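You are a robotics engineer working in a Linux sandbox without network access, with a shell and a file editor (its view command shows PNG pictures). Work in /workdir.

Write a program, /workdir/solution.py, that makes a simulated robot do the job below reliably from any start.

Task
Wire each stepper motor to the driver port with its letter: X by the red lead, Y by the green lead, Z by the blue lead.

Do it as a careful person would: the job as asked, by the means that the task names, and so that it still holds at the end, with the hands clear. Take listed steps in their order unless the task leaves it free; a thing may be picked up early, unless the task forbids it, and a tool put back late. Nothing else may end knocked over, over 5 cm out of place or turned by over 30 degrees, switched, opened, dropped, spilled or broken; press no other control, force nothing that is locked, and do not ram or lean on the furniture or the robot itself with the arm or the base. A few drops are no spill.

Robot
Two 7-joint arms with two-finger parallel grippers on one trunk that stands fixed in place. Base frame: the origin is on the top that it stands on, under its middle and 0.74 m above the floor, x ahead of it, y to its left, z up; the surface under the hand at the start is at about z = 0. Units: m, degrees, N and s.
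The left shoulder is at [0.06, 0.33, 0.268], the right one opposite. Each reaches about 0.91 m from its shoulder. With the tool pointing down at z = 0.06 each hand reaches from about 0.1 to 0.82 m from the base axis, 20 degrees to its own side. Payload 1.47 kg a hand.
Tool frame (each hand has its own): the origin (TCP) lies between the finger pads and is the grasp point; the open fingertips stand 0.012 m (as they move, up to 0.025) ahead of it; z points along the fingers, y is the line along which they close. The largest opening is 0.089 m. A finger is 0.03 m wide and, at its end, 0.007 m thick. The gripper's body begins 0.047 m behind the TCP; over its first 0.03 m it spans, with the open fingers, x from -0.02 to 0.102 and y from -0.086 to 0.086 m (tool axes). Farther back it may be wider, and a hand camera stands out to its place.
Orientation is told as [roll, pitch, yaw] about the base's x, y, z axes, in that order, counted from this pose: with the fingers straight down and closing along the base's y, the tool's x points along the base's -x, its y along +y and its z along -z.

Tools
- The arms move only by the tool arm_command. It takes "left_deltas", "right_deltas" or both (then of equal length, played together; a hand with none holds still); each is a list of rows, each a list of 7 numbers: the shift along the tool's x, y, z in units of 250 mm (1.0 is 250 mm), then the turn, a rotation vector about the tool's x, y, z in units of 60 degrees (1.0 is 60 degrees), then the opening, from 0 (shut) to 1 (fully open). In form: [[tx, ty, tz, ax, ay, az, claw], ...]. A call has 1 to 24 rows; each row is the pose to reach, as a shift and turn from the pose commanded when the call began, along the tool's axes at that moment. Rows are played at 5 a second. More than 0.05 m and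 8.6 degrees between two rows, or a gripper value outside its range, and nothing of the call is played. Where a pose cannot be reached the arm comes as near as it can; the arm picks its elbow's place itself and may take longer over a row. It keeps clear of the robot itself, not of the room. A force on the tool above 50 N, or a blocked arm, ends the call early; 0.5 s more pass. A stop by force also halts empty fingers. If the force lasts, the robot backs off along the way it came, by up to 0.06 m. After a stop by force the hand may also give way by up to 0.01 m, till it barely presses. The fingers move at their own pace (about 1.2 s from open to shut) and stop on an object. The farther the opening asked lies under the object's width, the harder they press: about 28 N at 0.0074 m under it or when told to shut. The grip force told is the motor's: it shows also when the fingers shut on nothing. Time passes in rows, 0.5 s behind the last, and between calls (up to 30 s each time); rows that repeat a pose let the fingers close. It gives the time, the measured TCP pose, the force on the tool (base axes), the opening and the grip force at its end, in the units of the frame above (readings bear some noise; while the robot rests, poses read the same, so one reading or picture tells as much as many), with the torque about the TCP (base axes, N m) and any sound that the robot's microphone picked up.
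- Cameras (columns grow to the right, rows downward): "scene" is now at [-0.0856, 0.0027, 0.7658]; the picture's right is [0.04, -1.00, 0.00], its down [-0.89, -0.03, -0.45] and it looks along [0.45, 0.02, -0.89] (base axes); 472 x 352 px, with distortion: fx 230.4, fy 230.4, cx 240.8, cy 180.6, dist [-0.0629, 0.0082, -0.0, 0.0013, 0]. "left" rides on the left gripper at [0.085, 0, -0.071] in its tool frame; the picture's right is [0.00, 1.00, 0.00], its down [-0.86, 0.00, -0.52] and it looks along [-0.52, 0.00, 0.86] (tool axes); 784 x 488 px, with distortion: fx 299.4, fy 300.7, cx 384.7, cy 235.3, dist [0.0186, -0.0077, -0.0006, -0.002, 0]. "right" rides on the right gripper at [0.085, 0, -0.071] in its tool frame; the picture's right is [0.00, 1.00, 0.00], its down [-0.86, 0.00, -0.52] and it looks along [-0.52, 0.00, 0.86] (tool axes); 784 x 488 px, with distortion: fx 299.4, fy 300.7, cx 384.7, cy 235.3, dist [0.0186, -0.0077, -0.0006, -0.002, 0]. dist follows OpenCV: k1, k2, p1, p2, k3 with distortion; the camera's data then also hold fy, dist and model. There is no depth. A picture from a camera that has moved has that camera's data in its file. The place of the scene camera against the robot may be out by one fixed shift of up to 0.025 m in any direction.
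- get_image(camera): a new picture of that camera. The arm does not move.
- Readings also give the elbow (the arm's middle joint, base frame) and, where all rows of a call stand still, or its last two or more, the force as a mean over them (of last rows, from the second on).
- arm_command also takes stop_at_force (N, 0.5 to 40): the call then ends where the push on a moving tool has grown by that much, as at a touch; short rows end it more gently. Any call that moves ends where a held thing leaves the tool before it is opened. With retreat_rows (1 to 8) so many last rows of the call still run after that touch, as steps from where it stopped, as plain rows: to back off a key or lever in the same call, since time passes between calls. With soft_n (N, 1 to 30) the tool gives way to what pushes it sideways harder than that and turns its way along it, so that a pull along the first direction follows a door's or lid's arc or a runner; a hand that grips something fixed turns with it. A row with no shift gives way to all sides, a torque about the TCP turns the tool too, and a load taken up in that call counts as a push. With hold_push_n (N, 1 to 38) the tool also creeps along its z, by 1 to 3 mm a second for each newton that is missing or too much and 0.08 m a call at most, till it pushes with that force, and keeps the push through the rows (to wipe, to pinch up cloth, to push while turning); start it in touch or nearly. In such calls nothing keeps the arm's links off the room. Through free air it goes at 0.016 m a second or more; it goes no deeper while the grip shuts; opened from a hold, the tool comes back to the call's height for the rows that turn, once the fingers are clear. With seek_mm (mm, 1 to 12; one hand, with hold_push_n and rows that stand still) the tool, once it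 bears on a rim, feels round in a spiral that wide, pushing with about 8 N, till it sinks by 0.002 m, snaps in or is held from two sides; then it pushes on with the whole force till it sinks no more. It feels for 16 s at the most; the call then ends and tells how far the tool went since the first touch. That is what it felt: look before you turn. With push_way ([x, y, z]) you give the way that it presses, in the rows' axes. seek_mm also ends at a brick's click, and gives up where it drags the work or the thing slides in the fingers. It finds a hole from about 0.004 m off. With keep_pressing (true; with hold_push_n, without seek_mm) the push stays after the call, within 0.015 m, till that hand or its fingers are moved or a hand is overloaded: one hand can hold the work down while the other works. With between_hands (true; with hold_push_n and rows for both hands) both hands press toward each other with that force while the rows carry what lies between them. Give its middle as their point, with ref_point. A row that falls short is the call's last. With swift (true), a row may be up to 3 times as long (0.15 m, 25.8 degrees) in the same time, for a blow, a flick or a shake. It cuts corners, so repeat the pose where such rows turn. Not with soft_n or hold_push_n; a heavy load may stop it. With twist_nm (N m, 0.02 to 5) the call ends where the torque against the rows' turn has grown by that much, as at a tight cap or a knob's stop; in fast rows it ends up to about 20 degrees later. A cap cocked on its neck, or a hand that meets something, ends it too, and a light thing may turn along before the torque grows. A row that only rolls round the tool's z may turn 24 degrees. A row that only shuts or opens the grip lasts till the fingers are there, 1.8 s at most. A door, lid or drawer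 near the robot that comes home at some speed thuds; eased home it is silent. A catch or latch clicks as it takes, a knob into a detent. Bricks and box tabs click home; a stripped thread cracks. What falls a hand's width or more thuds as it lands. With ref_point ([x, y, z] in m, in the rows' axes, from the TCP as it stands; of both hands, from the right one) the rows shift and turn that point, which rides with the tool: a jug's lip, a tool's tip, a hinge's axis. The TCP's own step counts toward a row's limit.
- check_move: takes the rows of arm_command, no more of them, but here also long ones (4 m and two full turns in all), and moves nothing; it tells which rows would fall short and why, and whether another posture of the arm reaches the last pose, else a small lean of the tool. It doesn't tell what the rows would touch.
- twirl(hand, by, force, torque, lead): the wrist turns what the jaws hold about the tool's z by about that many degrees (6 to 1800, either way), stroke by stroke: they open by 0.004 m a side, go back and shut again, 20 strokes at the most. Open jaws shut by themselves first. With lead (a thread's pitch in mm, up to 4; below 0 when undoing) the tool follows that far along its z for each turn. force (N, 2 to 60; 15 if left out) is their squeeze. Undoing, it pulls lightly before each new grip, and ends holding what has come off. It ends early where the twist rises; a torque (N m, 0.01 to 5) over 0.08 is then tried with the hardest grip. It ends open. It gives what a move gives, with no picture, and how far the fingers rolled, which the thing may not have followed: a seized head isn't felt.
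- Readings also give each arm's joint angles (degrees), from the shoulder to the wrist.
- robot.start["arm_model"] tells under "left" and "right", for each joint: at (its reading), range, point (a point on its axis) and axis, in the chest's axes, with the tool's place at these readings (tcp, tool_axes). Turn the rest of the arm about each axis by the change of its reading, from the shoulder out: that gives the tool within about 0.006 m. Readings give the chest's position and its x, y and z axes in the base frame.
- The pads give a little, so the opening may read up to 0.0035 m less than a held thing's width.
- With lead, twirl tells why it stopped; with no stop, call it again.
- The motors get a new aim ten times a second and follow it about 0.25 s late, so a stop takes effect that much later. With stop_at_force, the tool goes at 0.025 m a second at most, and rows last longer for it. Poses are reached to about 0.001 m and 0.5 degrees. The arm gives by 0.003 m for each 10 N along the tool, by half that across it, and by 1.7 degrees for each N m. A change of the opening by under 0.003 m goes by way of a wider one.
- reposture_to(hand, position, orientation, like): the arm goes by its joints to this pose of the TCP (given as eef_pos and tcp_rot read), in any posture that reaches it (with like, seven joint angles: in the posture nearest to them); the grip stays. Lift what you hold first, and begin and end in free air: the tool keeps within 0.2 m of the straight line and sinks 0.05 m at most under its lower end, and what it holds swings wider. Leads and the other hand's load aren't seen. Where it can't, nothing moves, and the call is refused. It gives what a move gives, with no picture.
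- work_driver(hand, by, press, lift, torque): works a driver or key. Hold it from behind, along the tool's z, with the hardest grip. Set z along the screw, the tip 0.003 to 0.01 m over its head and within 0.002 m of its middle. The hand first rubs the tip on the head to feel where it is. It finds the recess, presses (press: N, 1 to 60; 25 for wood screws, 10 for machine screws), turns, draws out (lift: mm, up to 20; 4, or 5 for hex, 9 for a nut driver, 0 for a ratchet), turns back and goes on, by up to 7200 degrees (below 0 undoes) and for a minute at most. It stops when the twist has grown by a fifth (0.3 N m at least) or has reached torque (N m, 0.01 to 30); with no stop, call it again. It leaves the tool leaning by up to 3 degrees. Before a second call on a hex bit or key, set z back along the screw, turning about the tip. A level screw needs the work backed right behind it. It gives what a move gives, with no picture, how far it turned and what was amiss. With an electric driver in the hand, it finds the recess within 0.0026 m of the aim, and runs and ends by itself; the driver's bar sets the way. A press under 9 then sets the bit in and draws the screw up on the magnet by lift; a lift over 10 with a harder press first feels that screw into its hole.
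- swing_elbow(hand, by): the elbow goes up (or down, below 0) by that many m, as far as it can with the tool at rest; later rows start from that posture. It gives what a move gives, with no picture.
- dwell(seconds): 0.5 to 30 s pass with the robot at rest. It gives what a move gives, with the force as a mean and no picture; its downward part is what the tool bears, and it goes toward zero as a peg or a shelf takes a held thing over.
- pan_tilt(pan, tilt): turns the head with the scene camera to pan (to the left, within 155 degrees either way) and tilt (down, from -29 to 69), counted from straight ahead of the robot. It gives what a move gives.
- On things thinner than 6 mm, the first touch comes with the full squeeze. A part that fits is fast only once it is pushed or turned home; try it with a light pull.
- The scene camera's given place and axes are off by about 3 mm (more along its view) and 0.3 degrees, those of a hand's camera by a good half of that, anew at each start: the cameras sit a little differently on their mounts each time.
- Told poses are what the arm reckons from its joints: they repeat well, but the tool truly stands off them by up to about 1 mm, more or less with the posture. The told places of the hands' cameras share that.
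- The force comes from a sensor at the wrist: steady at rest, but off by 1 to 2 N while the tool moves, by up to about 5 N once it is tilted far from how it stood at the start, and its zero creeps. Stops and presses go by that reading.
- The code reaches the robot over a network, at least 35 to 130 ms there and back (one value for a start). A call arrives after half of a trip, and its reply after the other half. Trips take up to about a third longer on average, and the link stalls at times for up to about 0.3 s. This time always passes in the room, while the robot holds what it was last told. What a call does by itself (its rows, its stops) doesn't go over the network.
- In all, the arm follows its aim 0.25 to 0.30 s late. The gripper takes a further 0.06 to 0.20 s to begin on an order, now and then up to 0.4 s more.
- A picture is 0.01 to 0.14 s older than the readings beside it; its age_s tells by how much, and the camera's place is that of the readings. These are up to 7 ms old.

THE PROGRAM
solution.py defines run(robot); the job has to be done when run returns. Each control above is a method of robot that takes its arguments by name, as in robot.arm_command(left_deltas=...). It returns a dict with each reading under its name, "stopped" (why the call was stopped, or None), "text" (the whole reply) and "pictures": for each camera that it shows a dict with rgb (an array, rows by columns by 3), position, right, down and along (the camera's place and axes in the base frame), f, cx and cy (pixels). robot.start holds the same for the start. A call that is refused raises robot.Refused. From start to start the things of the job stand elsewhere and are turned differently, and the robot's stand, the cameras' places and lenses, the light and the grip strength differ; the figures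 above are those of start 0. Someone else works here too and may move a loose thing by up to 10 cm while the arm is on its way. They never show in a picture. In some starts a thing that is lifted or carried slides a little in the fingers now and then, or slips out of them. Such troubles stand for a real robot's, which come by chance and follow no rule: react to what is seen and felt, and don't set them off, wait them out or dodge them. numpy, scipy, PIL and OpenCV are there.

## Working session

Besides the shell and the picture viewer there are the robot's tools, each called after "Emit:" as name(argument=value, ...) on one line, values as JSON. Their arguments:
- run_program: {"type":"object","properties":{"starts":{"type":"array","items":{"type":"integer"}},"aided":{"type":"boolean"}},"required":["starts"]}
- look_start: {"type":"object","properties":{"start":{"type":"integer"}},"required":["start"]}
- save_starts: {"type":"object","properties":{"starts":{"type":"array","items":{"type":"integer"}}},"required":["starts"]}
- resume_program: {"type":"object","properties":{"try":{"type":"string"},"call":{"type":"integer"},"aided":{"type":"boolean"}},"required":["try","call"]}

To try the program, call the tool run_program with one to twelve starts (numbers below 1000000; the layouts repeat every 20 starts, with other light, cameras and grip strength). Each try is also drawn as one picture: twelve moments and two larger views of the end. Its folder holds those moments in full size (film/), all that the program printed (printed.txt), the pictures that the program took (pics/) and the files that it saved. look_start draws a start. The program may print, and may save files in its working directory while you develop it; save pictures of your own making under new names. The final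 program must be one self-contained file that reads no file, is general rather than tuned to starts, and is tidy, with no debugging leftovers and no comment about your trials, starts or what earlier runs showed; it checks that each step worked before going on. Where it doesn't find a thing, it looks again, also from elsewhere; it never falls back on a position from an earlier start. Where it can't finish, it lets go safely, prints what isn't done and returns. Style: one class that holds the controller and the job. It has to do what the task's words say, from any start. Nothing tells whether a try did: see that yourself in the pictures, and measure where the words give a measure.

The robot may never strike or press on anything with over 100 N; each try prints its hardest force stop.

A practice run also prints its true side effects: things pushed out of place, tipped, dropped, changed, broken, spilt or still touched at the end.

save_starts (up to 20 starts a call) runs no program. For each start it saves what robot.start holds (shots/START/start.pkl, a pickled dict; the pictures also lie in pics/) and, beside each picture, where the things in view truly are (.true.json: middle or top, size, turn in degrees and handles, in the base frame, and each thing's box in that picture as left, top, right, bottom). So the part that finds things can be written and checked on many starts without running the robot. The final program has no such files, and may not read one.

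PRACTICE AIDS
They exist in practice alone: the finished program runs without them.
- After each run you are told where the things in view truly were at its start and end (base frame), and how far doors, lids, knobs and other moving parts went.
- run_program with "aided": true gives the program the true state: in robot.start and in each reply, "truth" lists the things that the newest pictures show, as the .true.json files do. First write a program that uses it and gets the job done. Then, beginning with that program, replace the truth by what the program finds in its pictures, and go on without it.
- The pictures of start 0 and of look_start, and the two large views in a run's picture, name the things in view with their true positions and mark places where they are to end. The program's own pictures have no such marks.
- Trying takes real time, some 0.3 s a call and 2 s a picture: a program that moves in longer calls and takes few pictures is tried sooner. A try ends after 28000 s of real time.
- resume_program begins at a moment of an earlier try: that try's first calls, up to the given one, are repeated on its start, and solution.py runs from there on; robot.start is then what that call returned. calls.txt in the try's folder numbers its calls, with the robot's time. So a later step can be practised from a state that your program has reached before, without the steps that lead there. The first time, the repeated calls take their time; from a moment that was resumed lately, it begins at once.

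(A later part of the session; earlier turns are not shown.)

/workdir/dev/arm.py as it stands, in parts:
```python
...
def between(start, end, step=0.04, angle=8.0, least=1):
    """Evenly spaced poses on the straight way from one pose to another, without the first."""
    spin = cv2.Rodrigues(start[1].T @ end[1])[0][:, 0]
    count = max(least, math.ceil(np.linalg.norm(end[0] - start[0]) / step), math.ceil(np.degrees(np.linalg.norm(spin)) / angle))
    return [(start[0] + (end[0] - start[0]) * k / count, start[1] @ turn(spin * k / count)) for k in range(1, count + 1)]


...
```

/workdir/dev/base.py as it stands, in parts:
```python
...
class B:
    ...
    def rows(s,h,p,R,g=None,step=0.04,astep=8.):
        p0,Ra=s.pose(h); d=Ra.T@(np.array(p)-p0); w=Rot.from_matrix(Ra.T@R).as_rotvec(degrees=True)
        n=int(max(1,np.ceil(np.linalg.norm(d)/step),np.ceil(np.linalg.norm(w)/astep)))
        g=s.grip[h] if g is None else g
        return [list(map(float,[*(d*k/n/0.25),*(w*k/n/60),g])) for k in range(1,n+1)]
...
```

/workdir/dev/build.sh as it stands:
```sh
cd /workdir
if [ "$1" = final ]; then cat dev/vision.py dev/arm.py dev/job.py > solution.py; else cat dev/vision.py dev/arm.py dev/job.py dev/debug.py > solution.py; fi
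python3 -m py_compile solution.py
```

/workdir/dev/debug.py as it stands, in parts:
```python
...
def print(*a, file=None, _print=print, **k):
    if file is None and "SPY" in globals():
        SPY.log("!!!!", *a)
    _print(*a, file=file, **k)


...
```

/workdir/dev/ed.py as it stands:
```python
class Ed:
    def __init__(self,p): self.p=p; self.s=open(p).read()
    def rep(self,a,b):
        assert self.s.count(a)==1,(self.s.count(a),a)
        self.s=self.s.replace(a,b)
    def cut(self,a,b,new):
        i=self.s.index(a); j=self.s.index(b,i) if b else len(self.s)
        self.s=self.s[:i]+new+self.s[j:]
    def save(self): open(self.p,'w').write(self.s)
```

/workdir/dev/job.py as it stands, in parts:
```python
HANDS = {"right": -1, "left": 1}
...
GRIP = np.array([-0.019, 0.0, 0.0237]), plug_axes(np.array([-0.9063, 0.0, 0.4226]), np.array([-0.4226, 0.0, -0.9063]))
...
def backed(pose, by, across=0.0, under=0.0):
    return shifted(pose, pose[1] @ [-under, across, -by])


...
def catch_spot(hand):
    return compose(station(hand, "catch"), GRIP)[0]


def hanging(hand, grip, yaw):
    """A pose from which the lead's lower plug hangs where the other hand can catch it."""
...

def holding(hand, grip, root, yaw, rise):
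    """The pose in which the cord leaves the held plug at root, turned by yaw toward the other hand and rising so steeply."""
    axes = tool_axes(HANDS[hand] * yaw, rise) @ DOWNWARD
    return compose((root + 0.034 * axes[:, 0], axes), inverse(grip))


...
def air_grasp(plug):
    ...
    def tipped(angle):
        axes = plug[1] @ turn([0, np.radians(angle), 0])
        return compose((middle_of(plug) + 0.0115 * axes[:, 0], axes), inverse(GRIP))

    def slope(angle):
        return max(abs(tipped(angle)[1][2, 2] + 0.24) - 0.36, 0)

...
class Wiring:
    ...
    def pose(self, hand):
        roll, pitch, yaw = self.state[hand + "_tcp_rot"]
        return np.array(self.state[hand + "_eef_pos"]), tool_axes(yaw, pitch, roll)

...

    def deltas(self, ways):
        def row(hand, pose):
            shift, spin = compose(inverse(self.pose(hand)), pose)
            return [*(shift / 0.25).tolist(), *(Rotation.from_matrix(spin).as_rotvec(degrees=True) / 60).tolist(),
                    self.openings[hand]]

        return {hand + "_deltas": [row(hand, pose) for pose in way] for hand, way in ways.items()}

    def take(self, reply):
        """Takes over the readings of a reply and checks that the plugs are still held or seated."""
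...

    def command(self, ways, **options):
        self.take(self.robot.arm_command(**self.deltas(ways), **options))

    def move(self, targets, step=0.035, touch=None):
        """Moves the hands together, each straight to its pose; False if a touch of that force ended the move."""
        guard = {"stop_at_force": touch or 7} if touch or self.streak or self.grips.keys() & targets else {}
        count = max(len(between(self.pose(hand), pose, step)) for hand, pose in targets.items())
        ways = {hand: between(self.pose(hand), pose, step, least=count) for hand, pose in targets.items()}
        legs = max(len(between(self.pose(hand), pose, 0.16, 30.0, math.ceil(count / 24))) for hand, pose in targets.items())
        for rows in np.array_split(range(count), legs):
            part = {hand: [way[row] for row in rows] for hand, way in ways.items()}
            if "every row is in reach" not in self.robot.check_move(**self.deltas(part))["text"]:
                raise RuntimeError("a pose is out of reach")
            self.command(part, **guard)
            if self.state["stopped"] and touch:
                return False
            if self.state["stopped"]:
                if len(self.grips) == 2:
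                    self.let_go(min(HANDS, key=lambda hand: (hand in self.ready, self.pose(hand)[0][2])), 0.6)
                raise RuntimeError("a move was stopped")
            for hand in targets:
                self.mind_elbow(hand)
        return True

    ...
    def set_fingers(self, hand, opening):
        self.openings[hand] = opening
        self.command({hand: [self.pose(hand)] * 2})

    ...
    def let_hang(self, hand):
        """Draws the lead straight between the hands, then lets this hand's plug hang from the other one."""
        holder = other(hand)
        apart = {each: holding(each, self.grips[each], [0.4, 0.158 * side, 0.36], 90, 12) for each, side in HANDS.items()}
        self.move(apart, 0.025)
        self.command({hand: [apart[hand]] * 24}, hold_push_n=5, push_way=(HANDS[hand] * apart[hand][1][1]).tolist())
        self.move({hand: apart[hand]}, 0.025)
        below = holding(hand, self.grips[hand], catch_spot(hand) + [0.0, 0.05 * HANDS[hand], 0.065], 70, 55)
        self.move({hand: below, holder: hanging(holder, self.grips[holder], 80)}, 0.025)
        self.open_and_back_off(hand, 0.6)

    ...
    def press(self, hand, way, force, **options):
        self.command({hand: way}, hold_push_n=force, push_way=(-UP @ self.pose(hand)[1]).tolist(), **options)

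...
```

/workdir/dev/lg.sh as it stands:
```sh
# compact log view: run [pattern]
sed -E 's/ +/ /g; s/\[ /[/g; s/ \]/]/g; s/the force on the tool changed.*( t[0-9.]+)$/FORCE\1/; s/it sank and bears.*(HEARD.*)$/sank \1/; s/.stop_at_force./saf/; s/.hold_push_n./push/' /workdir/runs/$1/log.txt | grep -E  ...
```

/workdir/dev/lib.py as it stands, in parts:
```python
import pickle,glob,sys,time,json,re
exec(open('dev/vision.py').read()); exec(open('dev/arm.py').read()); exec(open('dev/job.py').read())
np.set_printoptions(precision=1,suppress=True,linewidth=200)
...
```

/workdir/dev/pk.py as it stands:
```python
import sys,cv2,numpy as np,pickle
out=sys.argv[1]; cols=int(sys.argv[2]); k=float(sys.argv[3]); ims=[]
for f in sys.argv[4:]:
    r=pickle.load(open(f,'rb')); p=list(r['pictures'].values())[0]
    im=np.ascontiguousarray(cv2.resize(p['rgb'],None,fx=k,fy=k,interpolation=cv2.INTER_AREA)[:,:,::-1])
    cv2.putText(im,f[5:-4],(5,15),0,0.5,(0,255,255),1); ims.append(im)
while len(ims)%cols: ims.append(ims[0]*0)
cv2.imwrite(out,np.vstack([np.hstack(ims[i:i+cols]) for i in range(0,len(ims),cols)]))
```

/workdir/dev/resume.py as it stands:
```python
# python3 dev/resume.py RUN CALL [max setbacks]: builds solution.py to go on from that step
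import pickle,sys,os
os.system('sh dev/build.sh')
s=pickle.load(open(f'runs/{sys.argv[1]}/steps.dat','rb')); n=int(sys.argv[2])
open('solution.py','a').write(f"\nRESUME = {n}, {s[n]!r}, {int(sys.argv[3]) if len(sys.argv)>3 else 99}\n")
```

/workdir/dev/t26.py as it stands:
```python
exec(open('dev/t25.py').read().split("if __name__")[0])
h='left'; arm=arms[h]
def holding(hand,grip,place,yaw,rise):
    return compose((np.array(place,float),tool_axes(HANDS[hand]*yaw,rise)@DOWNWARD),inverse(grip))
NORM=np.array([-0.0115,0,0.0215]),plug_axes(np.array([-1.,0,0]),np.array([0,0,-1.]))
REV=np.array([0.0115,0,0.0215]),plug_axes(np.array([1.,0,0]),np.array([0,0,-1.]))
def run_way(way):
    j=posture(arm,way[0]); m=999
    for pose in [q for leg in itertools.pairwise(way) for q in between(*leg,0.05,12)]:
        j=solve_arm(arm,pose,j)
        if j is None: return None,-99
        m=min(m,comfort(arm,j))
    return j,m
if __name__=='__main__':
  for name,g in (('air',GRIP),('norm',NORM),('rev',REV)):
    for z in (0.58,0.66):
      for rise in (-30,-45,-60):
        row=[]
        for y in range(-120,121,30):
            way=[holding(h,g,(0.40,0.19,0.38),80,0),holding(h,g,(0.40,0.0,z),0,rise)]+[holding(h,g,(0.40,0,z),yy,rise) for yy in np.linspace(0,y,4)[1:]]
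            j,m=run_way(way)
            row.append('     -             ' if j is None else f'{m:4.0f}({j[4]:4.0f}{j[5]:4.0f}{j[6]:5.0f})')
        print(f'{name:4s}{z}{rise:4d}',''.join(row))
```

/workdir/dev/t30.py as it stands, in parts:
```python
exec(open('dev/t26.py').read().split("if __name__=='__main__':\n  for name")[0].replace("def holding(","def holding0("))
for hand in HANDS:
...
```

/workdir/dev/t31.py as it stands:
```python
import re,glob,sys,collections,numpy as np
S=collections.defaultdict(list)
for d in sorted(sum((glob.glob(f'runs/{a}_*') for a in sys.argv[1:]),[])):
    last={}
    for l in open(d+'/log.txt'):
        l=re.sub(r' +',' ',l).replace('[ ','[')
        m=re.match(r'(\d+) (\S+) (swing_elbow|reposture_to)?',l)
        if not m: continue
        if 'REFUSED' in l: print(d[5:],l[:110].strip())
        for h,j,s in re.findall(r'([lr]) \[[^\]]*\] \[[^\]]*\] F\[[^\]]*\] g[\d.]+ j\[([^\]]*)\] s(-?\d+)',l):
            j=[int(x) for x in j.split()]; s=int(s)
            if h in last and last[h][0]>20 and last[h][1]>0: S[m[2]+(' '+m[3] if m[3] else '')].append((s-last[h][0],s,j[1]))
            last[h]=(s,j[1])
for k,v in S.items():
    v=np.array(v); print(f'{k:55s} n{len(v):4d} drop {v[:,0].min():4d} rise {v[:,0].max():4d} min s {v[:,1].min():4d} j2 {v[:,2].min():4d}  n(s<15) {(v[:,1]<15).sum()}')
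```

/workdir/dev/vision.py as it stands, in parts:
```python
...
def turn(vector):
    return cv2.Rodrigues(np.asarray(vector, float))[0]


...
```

```bash
cd /workdir; sh dev/lg.sh 023_start105 '^(49[5-9]|50[0-9]) |find_label' 200 | tail -14; sh dev/lg.sh 023_start115 . 200 | awk '/^STEP 385/,/^STEP 554/' | grep -vE 'swing|find_row|held (l|r)' | sed -n '8,200p' | cut -c1-190; python3 dev/pk.py view/a.png 2 0.8 runs/023_start105/06[36]_*.pkl runs/023_start115/06[56]_*.pkl
```

```text
 find_label [1.1 0.4 0.] s0.95 X0.70 Y0.93 Z0.68
 find_label [-1.1 0.7 0.] s0.86 X0.57 Y0.88 Z0.55 E0.57
 find_label [-0.4 -1.3 0.] s0.87 X0.87 Y0.72 Z0.70
496 insert>retreat l [380.5 227.6 179.] [0 50 25] F[0. 0.2 -0.5] g26.1 j[-64 45 79 114 -7 93 -126] s46 {saf: 5} t782.6
498 insert>approach r [380.4 46.1 150.5] [0 50 -25] F[0. -0.3 0.5] g14.8 j[-18 51 65 99 0 75 -110] s46 | l [381.1 296.5 150.1] [0 50 40] F[0.4 0.4 0.1] g26.1 j[-79 43 78 121 -7 87 -127] s44 {saf: 7} t
499 insert>approach PIC 61 right
500 insert>approach PIC 62 left
502 insert r [302.7 -5.8 118.7] [0 65 -6] F[-0.4 0.7 -0.3] g14.8 j[-18 60 63 102 -1 89 -121] s52 {saf: 7} t792.0
503 insert PIC 63 right
 find_label [0.9 -0.4 0.] s0.67 X0.67 Y0.53 Z0.50 E0.54
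505 insert>push_home r [302.7 -5.4 85.2] [0 65 -6] F[0.3 0. 0.1] g14.8 j[-16 63 61 101 -3 86 -122] s52 {saf: 8} t794.4
507 insert>push_home r [303.2 -4.7 79.8] [0 65 -6] F[-0.1 0.6 2.2] g14.8 j[-15 64 60 101 -3 86 -123] s52 {saf: 5} stopped in row 6 (right hand): FORCE t796.4
509 insert r [303.2 -5.5 119.] [0 65 -7] F[0.7 0.9 -2.5] g14.8 j[-18 60 63 101 -1 89 -121] s52 {saf: 15} t799.2
 find_label [0.6 -0.7 0.] s0.90 X0.87 Y0.70 Z0.68 E0.69
402 let_hang>open_and_back_off l [408.4 81.6 235.3] [0 -54 -110] F[-0.6 0.3 -0.6] g53.1 j[-78 45 100 135 11 50 86] s48 t671.0
STEP 402 Y grips right ready right seated ('Z', 'motor') ('Z', 'driver')
404 catch>hang r [370.2 -118.3 492.7] [0 10 -100] F[0.4 0.7 0.5] g14.9 j[-76 33 135 91 -19 101 -23] s47 {saf: 7} t672.8
405 catch>travel reposture_to l [460.5 180.5 279.4] [0 65 50] F[-0.8 0.3 -0.5] g53.1 j[-59 44 74 100 16 93 -112] s45 t677.5
407 catch>travel l [459.3 179.6 280.2] [-1 65 49] F[-0.5 0. -0.7] g32.0 j[-60 44 75 101 16 93 -112] s45 t678.9
408 catch dwell t682.4
410 catch l [413.7 118.7 229.7] [1 65 51] F[-0.4 -0.3 -0.8] g32.0 j[-60 42 77 116 19 79 -115] s42 t683.9
411 catch PIC 47 left
 true [([0.322, -0.053, 0.149], -135.0, 11)]
413 catch l [506.5 41.5 230.] [0 65 50] F[-0.7 0.3 -0.8] g32.0 j[-34 54 66 89 14 81 -106] s49 t685.6
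414 catch PIC 48 left
 true [([0.322, -0.053, 0.149], -135.0, 11)]
 find_plugs [318.8 -52.7 142.] a[-2.6 22. -97.5] w[-71.1 -69. -13.6] m0.031
416 catch l [459.8 79.5 231.1] [0 65 50] F[-0.7 -0.4 -0.5] g32.0 j[-47 47 71 104 17 78 -111] s45 t688.0
418 catch>present r [344.1 -102.3 491.9] [0 10 -145] F[0.4 0.1 0.6] g15.2 j[-90 29 149 97 -19 98 21] s32 {saf: 7} t690.0
421 catch>present r [319.4 -86.6 492.3] [0 10 170] F[0.7 0.3 0.5] g15.2 j[-89 24 153 94 -21 104 69] s22 {saf: 7} t692.9
423 catch>present dwell t696.7
425 catch l [384.9 69.7 208.] [-13 54 34] F[-0.6 -0.2 -0.6] g32.0 j[-60 37 83 124 17 67 -121] s39 t697.9
426 catch PIC 49 left
 true [([0.385, -0.037, 0.148], 135.0, 11)]
428 catch l [475.5 -23.6 225.5] [-14 54 33] F[-0.7 -0.7 -0.2] g32.0 j[-29 48 68 96 11 70 -111] s45 t699.8
429 catch PIC 50 left
 true [([0.385, -0.037, 0.148], 135.0, 11)]
431 catch l [413.8 5.1 199.3] [-14 54 33] F[-0.5 -0.2 -0.5] g32.0 j[-42 42 75 115 15 62 -116] s42 t701.2
432 catch PIC 51 left
 true [([0.385, -0.037, 0.148], 135.0, 11)]
 find_plugs [383.6 -36.2 141.2] a[20.5 9.2 -97.4] w[-68. 72.9 -7.4] m0.026
434 catch l [407.1 -9.9 185.9] [-8 58 37] F[-0.5 -0.1 -0.5] g32.0 j[-36 46 71 112 14 64 -114] s44 t703.6
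436 catch l [388.5 -28.4 169.9] [-8 57 36] F[-0.2 0. -0.5] g32.0 j[-34 46 71 115 15 59 -114] s44 t705.0
437 catch>close_on>set_fingers l [388.4 -28.5 169.8] [-8 57 36] F[-0.3 0.2 -0.5] g14.9 j[-34 46 71 115 15 59 -114] s44 t706.6
439 catch r [330.7 -99.7 472.7] [0 10 -130] F[0.7 0.3 0.9] g14.9 j[-53 50 140 100 -39 109 29] s73 | l [392.4 -25.2 193.] [0 65 50] F[-1. 0.1 -0.7] g14.9 j[-39 47 73 117 21 59 -111] s46 {saf:
STEP 440 Y grips right left ready right seated ('Z', 'motor') ('Z', 'driver')
442 let_hang r [368.7 -136.3 418.] [2 -2 -108] F[0.5 0.4 0.5] g14.9 j[-69 37 132 102 -29 104 -10] s48 | l [397.5 79.3 291.4] [7 25 75] F[-0.5 0.2 -0.3] g14.9 j[-91 21 122 120 8 70 -76] s22 {
445 let_hang r [400.3 -167.2 371.9] [0 -13 -90] F[0.2 0.6 0.6] g14.9 j[-64 36 123 104 -36 107 -30] s46 | l [399.4 169. 372.7] [0 -8 90] F[0.1 0.2 -0.2] g14.9 j[-88 26 133 107 -24 96 -42] s29
447 let_hang l [400.2 214.3 372.5] [0 -8 90] F[-0.1 0.2 -0.2] g14.9 j[-77 42 129 109 -36 105 -35] s53 {push: 5} t729.6
449 let_hang l [399.6 168.9 372.7] [0 -8 90] F[0.1 0.4 -0.3] g14.9 j[-71 37 126 107 -33 103 -33] s46 {saf: 7} t732.1
451 let_hang r [398.5 -117.7 492.2] [0 10 -80] F[0.4 1. 0.5] g14.9 j[-56 38 124 83 -28 109 -39] s62 | l [390.2 30.1 212.5] [0 35 70] F[-0.2 0.3 -0.4] g14.9 j[-60 64 101 132 -38 54 -46] s69 {
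454 let_hang>open_and_back_off>let_go>set_fingers l [389.9 30.8 213.1] [0 35 70] F[-0.2 0. -0.5] g52.8 j[-66 44 102 134 -13 46 -65] s46 t745.1
456 let_hang>open_and_back_off l [399.7 57.6 253.7] [0 35 70] F[-0.3 0.2 -0.3] g52.8 j[-72 46 108 130 -12 54 -65] s50 t746.6
STEP 456 Y grips right ready right seated ('Z', 'motor') ('Z', 'driver')
458 catch>hang r [369.7 -117.4 492.8] [0 10 -100] F[0.4 0.8 0.4] g14.9 j[-78 31 136 92 -18 101 -25] s44 {saf: 7} t748.4
460 catch>travel l [454.3 173.1 281.4] [1 62 50] F[-4.7 -11.5 2.2] g32.0 j[-62 68 93 101 -6 91 -91] s74 t750.0
462 catch dwell t754.8
464 catch l [419. 122.4 231.9] [-1 68 50] F[-0.7 -0.5 -0.9] g32.0 j[-61 45 77 115 18 79 -114] s45 t756.0
465 catch PIC 52 left
 true [([0.433, 0.137, 0.254], -142.0, 25)]
467 catch l [506.7 41.2 230.2] [0 65 50] F[-0.6 -0.8 -0.9] g32.0 j[-34 55 67 90 13 80 -106] s50 t757.5
468 catch PIC 53 left
 true [([0.519, 0.057, 0.252], -147.0, 17)]
 find_plugs none; best 9.000
 find_plugs none; best 9.000
!!!! Setback: the green plug is not where it was expected.
STEP 468 Y grips right ready right seated ('Z', 'motor') ('Z', 'driver')
470 catch>hang r [330.1 -99.8 492.2] [0 10 -130] F[0.9 0.6 0.7] g14.9 j[-89 31 149 98 -17 98 8] s34 {saf: 7} t760.0
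473 catch>travel l [466.6 149. 270.4] [0 63 50] F[-1.9 -2.1 0.1] g32.0 j[-55 45 74 100 15 89 -110] s45 {saf: 7} stopped in row 5 (left hand): FORCE t767.0
!!!! Setback: a move was stopped.
STEP 473 Y grips right ready right seated ('Z', 'motor') ('Z', 'driver')
475 catch>hang r [303.2 -57.5 492.9] [0 10 -165] F[1.1 0.7 0.6] g14.9 j[-89 23 154 94 -18 100 47] s21 {saf: 7} t769.7
478 catch>travel l [458.1 177.2 280.6] [0 64 49] F[-3.9 -5.2 0.3] g32.0 j[-60 44 75 101 15 93 -112] s45 {saf: 7} t772.9
479 catch dwell t776.5
481 catch l [415.3 120. 231.6] [0 66 51] F[-0.3 0. -1.1] g32.0 j[-61 43 77 116 19 79 -115] s43 {saf: 7} t780.7
482 catch PIC 54 left
 true [([0.428, 0.152, 0.219], 152.0, 46)]
484 catch l [505.9 41.5 230.2] [0 65 50] F[-0.5 -0.3 -1.] g32.0 j[-34 54 66 90 14 80 -106] s49 {saf: 7} t786.2
485 catch PIC 55 left
 true [([0.257, -0.066, 0.152], 157.0, 38)]
 find_plugs none; best 9.000
 find_plugs none; best 9.000
!!!! Setback: the green plug is not where it was expected.
STEP 485 Y grips right ready right seated ('Z', 'motor') ('Z', 'driver')
487 catch>hang r [370. -118. 491.6] [0 10 -100] F[0.4 0.7 0.6] g15.2 j[-48 51 135 89 -39 114 -5] s82 {saf: 7} t790.5
490 catch>travel l [460. 179.9 279.6] [0 65 50] F[-0.5 -0.2 -0.9] g32.0 j[-59 44 74 100 17 93 -112] s44 {saf: 7} t798.6
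491 catch dwell t802.1
493 catch l [413.8 119.4 230.2] [0 65 50] F[-0.3 -0.1 -0.6] g32.0 j[-60 41 76 116 19 79 -116] s42 {saf: 7} t806.4
494 catch PIC 56 left
 true [([0.355, -0.035, 0.121], -152.0, 11)]
496 catch l [506.1 40.2 230.] [-1 65 49] F[-0.5 -0.1 -0.6] g32.0 j[-34 54 66 90 14 80 -107] s48 {saf: 7} t811.9
497 catch PIC 57 left
 true [([0.355, -0.035, 0.121], -152.0, 11)]
 find_plugs [349.8 -36.6 114.1] a[-19.5 -7.5 -97.8] w[-87.4 -44. 20.8] m0.059
499 catch l [460.3 80.4 230.2] [1 65 51] F[-0.5 0. -0.5] g32.0 j[-46 47 70 104 17 79 -111] s45 {saf: 7} t816.4
501 catch>present r [323.5 -93.4 514.] [0 10 -160] F[0.5 0.1 0.4] g15.2 j[-89 26 152 91 -19 103 38] s27 {saf: 7} t819.4
503 catch>present dwell t823.1
505 catch l [388.8 63.9 210.5] [25 62 79] F[-0.6 -0.1 -0.7] g32.0 j[-55 37 76 122 26 70 -105] s37 {saf: 7} t826.8
506 catch PIC 58 left
 true [([0.374, -0.034, 0.143], 150.0, 13)]
508 catch l [494.4 -6.3 183.] [26 62 80] F[-0.3 -0.4 -0.7] g32.0 j[-27 54 61 94 17 71 -97] s46 {saf: 7} t832.7
509 catch PIC 59 left
 true [([0.374, -0.034, 0.143], 150.0, 13)]
511 catch l [424.4 7.1 185.5] [26 61 79] F[-0.4 -0.3 -0.8] g32.0 j[-38 45 67 112 22 65 -101] s42 {saf: 7} t836.3
512 catch PIC 60 left
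 true [([0.374, -0.034, 0.143], 150.0, 13)]
 find_plugs [370.2 -33.9 137.5] a[-18.1 15. -97.2] w[-84.1 48.8 23.2] m0.023
514 catch l [398.4 -4.6 177.4] [27 60 84] F[-0.6 0.2 -0.9] g32.0 j[-41 43 70 120 26 58 -101] s41 {saf: 7} t839.7
516 catch l [382.3 -27.2 164.6] [28 60 84] F[-0.3 -0.3 -0.5] g32.0 j[-38 43 70 122 27 53 -101] s41 {saf: 7} t841.5
517 catch>close_on>set_fingers l [382.3 -27.2 164.6] [28 60 84] F[-0.4 -0.1 -0.8] g14.9 j[-38 43 70 122 27 53 -101] s41 t843.1
519 catch r [330.5 -99.7 471.8] [0 10 -130] F[0.4 0.6 0.9] g14.9 j[-67 42 141 101 -30 102 20] s56 | l [392.6 -24.7 193.] [1 65 51] F[-0.5 -0.4 -0.9] g14.9 j[-38 47 72 116 22 60 -111] s45 {sa
522 catch r [399.5 -179.6 419.7] [0 40 -65] F[-0.6 1.5 1.] g15.2 j[-62 79 130 106 -30 99 -45] s106 | l [418.9 170.4 248.8] [0 50 45] F[-0.4 -0.6 -0.4] g14.9 j[-68 33 83 113 11 86 -116] s36 {
525 catch r [420.2 -99.2 250.7] [0 50 -45] F[-1.4 1.8 0.7] g14.9 j[-58 39 84 112 9 79 -107] s42 {saf: 7} t865.0
STEP 525 Y grips right left ready left right seated ('Z', 'motor') ('Z', 'driver')
527 insert>approach r [380.9 -55.3 149.7] [0 50 -25] F[-1.8 1.8 0.8] g14.9 j[-37 49 71 110 -2 78 -115] s47 | l [382.6 194.1 149.9] [0 50 40] F[-0.5 -0.4 -0.4] g14.9 j[-67 36 75 124 4 77 -126
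528 insert>approach PIC 61 right
529 insert>approach PIC 62 left
 held_plug_shift -0.2
 held_plug_shift 0.4
531 insert r [207.4 -37.8 122.1] [-1 65 1] F[-2.2 2.7 0.7] g14.9 j[-26 57 71 121 -3 83 -120] s53 {saf: 7} t878.8
532 insert PIC 63 right
 held_plug_shift -0.5
 find_label [3.5 0.5 0.] s0.97 X0.74 Y0.95 Z0.73
534 insert>push_home r [210.8 -36.3 89.7] [0 65 2] F[-2.3 2.7 0.5] g15.2 j[-23 60 67 120 -6 81 -122] s53 {saf: 8} t880.9
536 insert>push_home r [209.2 -36.5 79.9] [0 66 2] F[-4.4 2.4 0.3] g15.2 j[-22 61 65 120 -6 80 -122] s54 {saf: 5} stopped in row 7 (right hand): FORCE t883.0
537 insert>push_home>press r [209.5 -36.3 71.3] [0 66 2] F[-4.5 -0.2 10.1] g14.9 j[-21 62 64 119 -7 80 -123] s54 {push: 16} t885.2
538 insert>push_home>press r [209.7 -36.2 69.2] [-1 66 0] F[-2.9 2.2 1.1] g14.9 j[-21 62 64 119 -7 80 -122] s54 {push: 16, 'seek_mm': 4} stopped in row 8 (right hand): sank HEARD snap t888.5
539 insert>open_and_back_off>let_go>set_fingers r [209.7 -36.3 69.2] [-1 66 0] F[-2.4 2.6 0.8] g26.1 j[-21 62 64 119 -7 80 -122] s54 t889.9
541 insert>open_and_back_off r [255. -35. 89.9] [-1 66 0] F[-2.4 2.5 0.9] g26.1 j[-20 62 64 110 -6 88 -123] s54 t891.3
543 insert>retreat r [383.1 -56.7 180.5] [0 50 -25] F[-1.8 2. 1.1] g26.1 j[-38 46 73 108 0 81 -115] s45 {saf: 5} t898.4
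STEP 543 Y grips left ready left seated ('Z', 'motor') ('Z', 'driver') ('Y', 'motor')
545 insert>approach r [383.7 -198.9 149.7] [0 50 -40] F[-1.6 1.9 1.3] g26.1 j[-68 40 77 124 0 78 -123] s40 | l [383.2 50.8 150.] [0 50 25] F[-0.4 -0.4 -0.3] g14.9 j[-34 46 68 109 0 78 -117] 
546 insert>approach PIC 64 right
547 insert>approach PIC 65 left
 held_plug_shift 0.3
549 insert l [309.9 31.9 119.1] [-1 65 -7] F[-0.7 -0.5 0.1] g14.9 j[-12 62 63 94 -7 101 -126] s52 {saf: 7} t909.6
550 insert PIC 66 left
 held_plug_shift -0.9
 find_label [-0.5 -2.2 0.] s0.90 X0.64 Y0.92 Z0.60 E0.61
552 insert>push_home l [307. 29.4 92.3] [-1 65 -7] F[-1.1 -0.4 2.7] g3.6 j[-11 65 61 94 -9 99 -127] s53 {saf: 8} stopped in row 7 (left hand): FORCE t911.8
554 insert l [307.4 30.4 132.1] [0 65 -6] F[-0.7 -0.3 -0.1] g3.6 j[-13 61 63 94 -6 102 -125] s52 {saf: 15} t914.7
!!!! Setback: the plug did not snap home.
STEP 554 Y grips left ready seated ('Z', 'motor') ('Z', 'driver') ('Y', 'motor')
```

View /workdir/view/a.png

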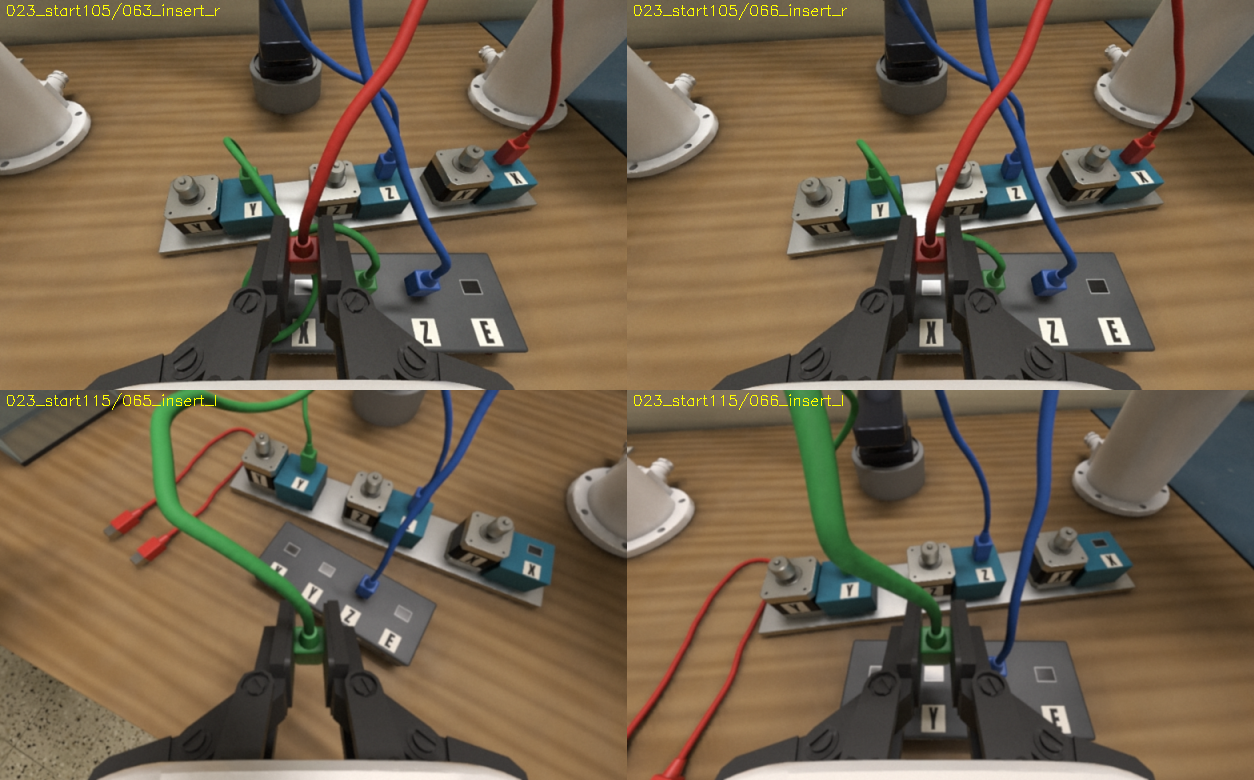

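```bash
cd /workdir; python3 dev/pk.py view/a.png 2 0.7 runs/023_start115/05[2345]_*.pkl; sh dev/lg.sh 023_start115 '^(45[0-9]|46[01]) ' 330
```

```text
451 let_hang r [398.5 -117.7 492.2] [0 10 -80] F[0.4 1. 0.5] g14.9 j[-56 38 124 83 -28 109 -39] s62 | l [390.2 30.1 212.5] [0 35 70] F[-0.2 0.3 -0.4] g14.9 j[-60 64 101 132 -38 54 -46] s69 {saf: 7} t741.2
452 let_hang>mind_elbow swing_elbow l [390. 30.8 213.1] [0 35 70] F[-0.6 0.2 -0.8] g14.9 j[-66 43 102 134 -12 45 -65] s46 t742.5
453 let_hang>mind_elbow swing_elbow r [398.7 -117.8 492.1] [0 10 -80] F[0.3 0.8 0.7] g14.9 j[-67 30 124 84 -18 104 -47] s46 t743.5
454 let_hang>open_and_back_off>let_go>set_fingers l [389.9 30.8 213.1] [0 35 70] F[-0.2 0. -0.5] g52.8 j[-66 44 102 134 -13 46 -65] s46 t745.1
456 let_hang>open_and_back_off l [399.7 57.6 253.7] [0 35 70] F[-0.3 0.2 -0.3] g52.8 j[-72 46 108 130 -12 54 -65] s50 t746.6
458 catch>hang r [369.7 -117.4 492.8] [0 10 -100] F[0.4 0.8 0.4] g14.9 j[-78 31 136 92 -18 101 -25] s44 {saf: 7} t748.4
460 catch>travel l [454.3 173.1 281.4] [1 62 50] F[-4.7 -11.5 2.2] g32.0 j[-62 68 93 101 -6 91 -91] s74 t750.0
461 catch>travel>mind_elbow swing_elbow l [455.4 173. 281.9] [1 62 50] F[-5.5 -9.7 0.9] g32.0 j[-59 44 76 100 14 93 -110] s46 t751.3
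```

View /workdir/view/a.png

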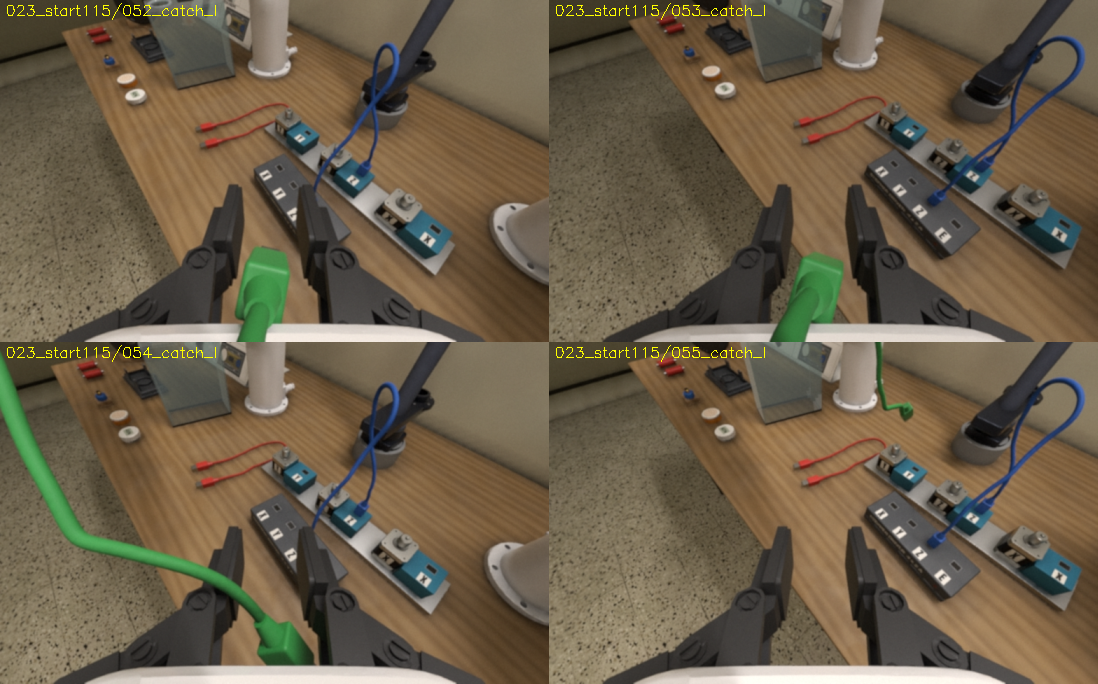

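```bash
cd /workdir; cat > /tmp/e.py <<'EOF'
exec(open('dev/ed.py').read())
e=Ed('dev/job.py')
e.rep('''        below = holding(hand, self.grips[hand], catch_spot(hand) + [0.0, 0.05 * HANDS[hand], 0.065], 70, 55)
''','''        # The hand tips back far enough to keep its camera behind the cord.
        rise = 55 + np.degrees(np.arcsin(self.grips[hand][1][2, 0]))
        below = holding(hand, self.grips[hand], catch_spot(hand) + [0.0, 0.05 * HANDS[hand], 0.065], 70, rise)
''')
e.rep("abs(tipped(angle)[1][2, 2] + 0.24) - 0.36","abs(tipped(angle)[1][2, 2] + 0.27) - 0.39")
e.save()
EOF
python3 /tmp/e.py; cat > dev/t32.py <<'EOF'
exec(open('dev/t26.py').read().split("if __name__=='__main__':\n  for name")[0].replace("def holding(","def holding0("))
for t in (-40,-20,0,20,40):
    g=GRIP[0],GRIP[1]@turn([0,np.radians(t),0]); rise=55+np.degrees(np.arcsin(g[1][2,0]))
    way=[hanging(h,g,130),holding(h,g,[0.4,0.158,0.36],90,12),holding(h,g,[0.4,0.23,0.36],90,12),holding(h,g,catch_spot(h)+[0,0.05,0.065],70,rise)]
    way.append(backed(way[-1],0.05)); print(t,g[1][:,0],rise,way[3][0]*1000,way[3][1][:,2],*run_way(way))
EOF
python3 dev/t32.py; python3 dev/resume.py 023_start115 231
```

```text
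-40 [-1.   0.  -0.3] 39.99946710207457 [396.2  47.2 218.1] [-0.3 -0.8 -0.6] [-80.1  42.5 100.8 133.8  16.7  53.4 -96.7] 31.245700036485403
-20 [-1.   0.   0.1] 59.99916620506577 [393.1  38.7 210.5] [-0.3 -0.8 -0.6] [-78.5  42.7 100.  134.7  16.7  51.3 -96.7] 32.4021411364175
0 [-0.9  0.   0.4] 79.99884551830166 [389.3  28.2 206.4] [-0.3 -0.8 -0.6] [-76.9  42.8  99.8 135.5  16.9  49.3 -96.3] 30.408080077186575
20 [-0.7  0.   0.7] 99.99839373470799 [385.2  17.2 206.4] [-0.3 -0.8 -0.6] [-75.4  42.9 100.1 136.   17.1  47.6 -95.5] 28.719107041810815
40 [-0.4  0.   0.9] 119.99742494658834 [381.5   6.7 210.5] [-0.3 -0.8 -0.6] [-74.4  42.9 100.9 136.2  17.4  46.5 -94.3] 27.576675872422598
```

Emit:
resume_program(try="023_start115", call=231, aided=true)

```text
start 115: the program ran to its end; ended at 848 s after 405 calls; force stops 0; side effects: none; picture: runs/024_start115/film.png
truly, at the start (base frame, m): red motor lead middle [0.227, -0.167, 0.003]; red plug middle [0.356, -0.166, 0.007], turned -107.0 degrees; red plug middle [0.341, -0.216, 0.007], turned -107.0 degrees; green motor lead middle [0.378, 0.002, 0.003]; green plug middle [0.339, -0.102, 0.007], turned 165.0 degrees; green plug middle [0.289, -0.089, 0.007], turned 165.0 degrees; blue motor lead middle [0.271, 0.282, 0.003]; blue plug middle [0.383, 0.325, 0.007], turned -70.0 degrees; blue plug middle [0.401, 0.276, 0.007], turned -70.0 degrees; dry box hood middle [0.235, -0.41, 0.1], turned 165.0 degrees; humidity gauge middle [0.42, -0.415, 0.01], turned 90.0 degrees; stepper driver unit middle [0.307, 0.051, 0.017], turned 83.0 degrees; motor test rig middle [0.202, 0.061, 0.036], turned 91.0 degrees; desiccant pod middle [0.415, -0.505, 0.009], turned 90.0 degrees
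truly, at the end (base frame, m): red motor lead middle [0.235, 0.101, 0.149]; red plug middle [0.292, -0.01, 0.04], turned 83.0 degrees; red plug middle [0.192, 0.213, 0.046], turned 91.0 degrees; green motor lead middle [0.239, -0.04, 0.076]; green plug middle [0.297, 0.031, 0.04], turned 84.0 degrees; green plug middle [0.197, -0.037, 0.046], turned 91.0 degrees; blue motor lead middle [0.229, 0.056, 0.155]; blue plug middle [0.195, 0.088, 0.046], turned 91.0 degrees; blue plug middle [0.302, 0.073, 0.04], turned 83.0 degrees; stepper driver unit middle [0.307, 0.051, 0.017], turned 83.0 degrees; motor test rig middle [0.202, 0.061, 0.036], turned 91.0 degrees; dry box hood middle [0.235, -0.41, 0.1], turned 165.0 degrees
Setback: row 1 steps farther than a row can; nothing moved.
All three motors are wired.
```

```bash
cd /workdir; sh dev/lg.sh 024_start115 'reposture|REFUSED|!!!!|^23[0-9] ' 200 | head -40;  sh dev/lg.sh 024_start115 . 200 | grep -B8 -A3 REFUSED | head -40; python3 dev/t31.py 024 | awk '$NF>0'
```

```text
233 catch>hang l [398.3 34.9 573.1] [0 45 -173] F[0.2 0.8 -1.] g15.2 j[-26 -39 48 94 6 73 33] s-58 {saf: 7} t342.1
234 catch>hang>mind_elbow>reposture reposture_to l [398.6 34.6 572.9] [0 45 -174] F[0. 1.2 -1.] g15.2 j[-7 -28 44 93 -11 73 45] s-37 t343.2
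235 catch>hang>mind_elbow>reposture reposture_to l [398.4 34.4 572.8] [0 45 -174] F[0.2 1. -0.9] g15.2 j[19 -20 30 93 -27 78 55] s-19 t344.6
236 catch>hang>mind_elbow>reposture reposture_to l [398.3 34.4 573.2] [0 45 -173] F[-0.1 1.1 -0.9] g15.2 j[63 -15 -1 91 -41 85 64] s1 t346.2
237 catch>hang>mind_elbow>reposture reposture_to l [398.6 34.6 573.] [0 45 -173] F[-0.2 0.9 -1.1] g15.2 j[105 -19 -30 90 -54 94 71] s18 t347.8
238 catch>hang>mind_elbow swing_elbow l [398.7 34.8 573.1] [0 45 -173] F[0.1 1.3 -1.1] g15.2 j[135 -28 -44 88 -68 107 77] s40 t349.2
240 catch>hang arm_command REFUSED row 1 steps farther than a row can; nothing moved
!!!! Setback: row 1 steps farther than a row can; nothing moved.
315 catch>travel>reposture reposture_to l [460.1 180.1 280.2] [0 65 50] F[-0.5 -0.4 -0.5] g52.8 j[-60 44 74 100 16 93 -112] s45 t462.9
433 pick>travel>reposture reposture_to r [347.6 -163.3 308.1] [0 0 161] F[0.2 0.8 0.9] g26.1 j[-87 45 136 128 -29 87 78] s46 t601.3
543 catch>travel>reposture reposture_to r [460.3 -179.8 280.1] [0 65 -50] F[-1.2 1.8 1.2] g52.8 j[-59 44 74 100 16 94 -112] s45 t732.6
!!!! All three motors are wired.
STEP 231 Y grips left ready seated ('Z', 'motor') ('Z', 'driver')
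233 catch>hang l [398.3 34.9 573.1] [0 45 -173] F[0.2 0.8 -1.] g15.2 j[-26 -39 48 94 6 73 33] s-58 {saf: 7} t342.1
234 catch>hang>mind_elbow>reposture reposture_to l [398.6 34.6 572.9] [0 45 -174] F[0. 1.2 -1.] g15.2 j[-7 -28 44 93 -11 73 45] s-37 t343.2
235 catch>hang>mind_elbow>reposture reposture_to l [398.4 34.4 572.8] [0 45 -174] F[0.2 1. -0.9] g15.2 j[19 -20 30 93 -27 78 55] s-19 t344.6
236 catch>hang>mind_elbow>reposture reposture_to l [398.3 34.4 573.2] [0 45 -173] F[-0.1 1.1 -0.9] g15.2 j[63 -15 -1 91 -41 85 64] s1 t346.2
237 catch>hang>mind_elbow>reposture reposture_to l [398.6 34.6 573.] [0 45 -173] F[-0.2 0.9 -1.1] g15.2 j[105 -19 -30 90 -54 94 71] s18 t347.8
238 catch>hang>mind_elbow swing_elbow l [398.7 34.8 573.1] [0 45 -173] F[0.1 1.3 -1.1] g15.2 j[135 -28 -44 88 -68 107 77] s40 t349.2
240 catch>hang arm_command REFUSED row 1 steps farther than a row can; nothing moved
!!!! Setback: row 1 steps farther than a row can; nothing moved.
STEP 240 Y grips left ready seated ('Z', 'motor') ('Z', 'driver')
242 catch>hang l [393.8 29.6 573.3] [0 45 155] F[0.1 1.2 -1.4] g14.9 j[136 -49 -35 100 -72 98 56] s72 {saf: 7} t350.8
024_start115 240 catch>hang arm_command REFUSED row 1 steps farther than a row can; nothing moved
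```

```bash
cd /workdir; cat > /tmp/e.py <<'EOF'
exec(open('dev/ed.py').read())
e=Ed('dev/job.py')
e.cut('        count = max(len(between(self.pose(hand), pose, step))','            if "every row','''        for leg in self.ways(targets, min(0.16, 22 * step), 30.0):
            part = self.ways(leg, step)
''')
e.rep('''    def deltas(self, ways):
        def row(hand, pose):''','''    def ways(self, targets, step, angle=8.0):
        """The poses of the hands, step by step, on the straight ways to their targets."""
        count = max(len(between(self.pose(hand), pose, step, angle)) for hand, pose in targets.items())
        ways = [between(self.pose(hand), pose, step, angle, count) for hand, pose in targets.items()]
        return [dict(zip(targets, poses)) for poses in zip(*ways)]

    def deltas(self, rows):
        def row(hand, pose):''')
e.rep('''[row(hand, pose) for pose in way] for hand, way in ways.items()}''','''[row(hand, poses[hand]) for poses in rows] for hand in rows[0]}''')
e.rep('''    def command(self, ways, **options):
        self.take(self.robot.arm_command(**self.deltas(ways), **options))''','''    def command(self, rows, **options):
        self.take(self.robot.arm_command(**self.deltas(rows), **options))''')
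e.rep("part = self.ways(leg, step)","rows = self.ways(leg, step)")
e.rep("self.deltas(part)","self.deltas(rows)")
e.rep("self.command(part, **guard)","self.command(rows, **guard)")
e.rep("self.command({hand: [self.pose(hand)] * 2})","self.command([{hand: self.pose(hand)}] * 2)")
e.rep("self.command({hand: [apart[hand]] * 24},","self.command([{hand: apart[hand]}] * 24,")
e.rep("self.command({hand: way}, hold_push_n=force,","self.command([{hand: pose} for pose in way], hold_push_n=force,")
e.save()
EOF
python3 /tmp/e.py; sh dev/build.sh; grep -n "self.command" dev/job.py; grep -h '^!!!! Setback' runs/01[6-9]_*/log.txt runs/02*/log.txt | sed -E 's/(red|green|blue)/C/' | sort | uniq -c | sort -rn
```

```text
170:            self.command(rows, **guard)
229:        self.command([{hand: self.pose(hand)}] * 2)
423:        self.command([{hand: apart[hand]}] * 24, hold_push_n=5, push_way=(HANDS[hand] * apart[hand][1][1]).tolist())
484:        self.command([{hand: pose} for pose in way], hold_push_n=force, push_way=(-UP @ self.pose(hand)[1]).tolist(), **options)
     71 !!!! Setback: the plug did not snap home.
     46 !!!! Setback: a pose is out of reach.
     38 !!!! Setback: the plug keeps hanging askew.
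     33 !!!! Setback: the C plug is not where it was expected.
     23 !!!! Setback: a plug sits badly in the fingers.
     23 !!!! Setback: a move was stopped.
     19 !!!! Setback: the plug hangs too far askew.
     19 !!!! Setback: the driver's Y label is not where it was.
     19 !!!! Setback: a plug slipped out of the fingers.
     14 !!!! Setback: the driver's Z label is not where it was.
     13 !!!! Setback: the hanging plug would not sit in the fingers.
      8 !!!! Setback: no C plug lies free.
      5 !!!! Setback: the fingers missed the plug.
      3 !!!! Setback: the motor's Z label is not where it was.
      1 !!!! Setback: row 1 steps farther than a row can; nothing moved.
```

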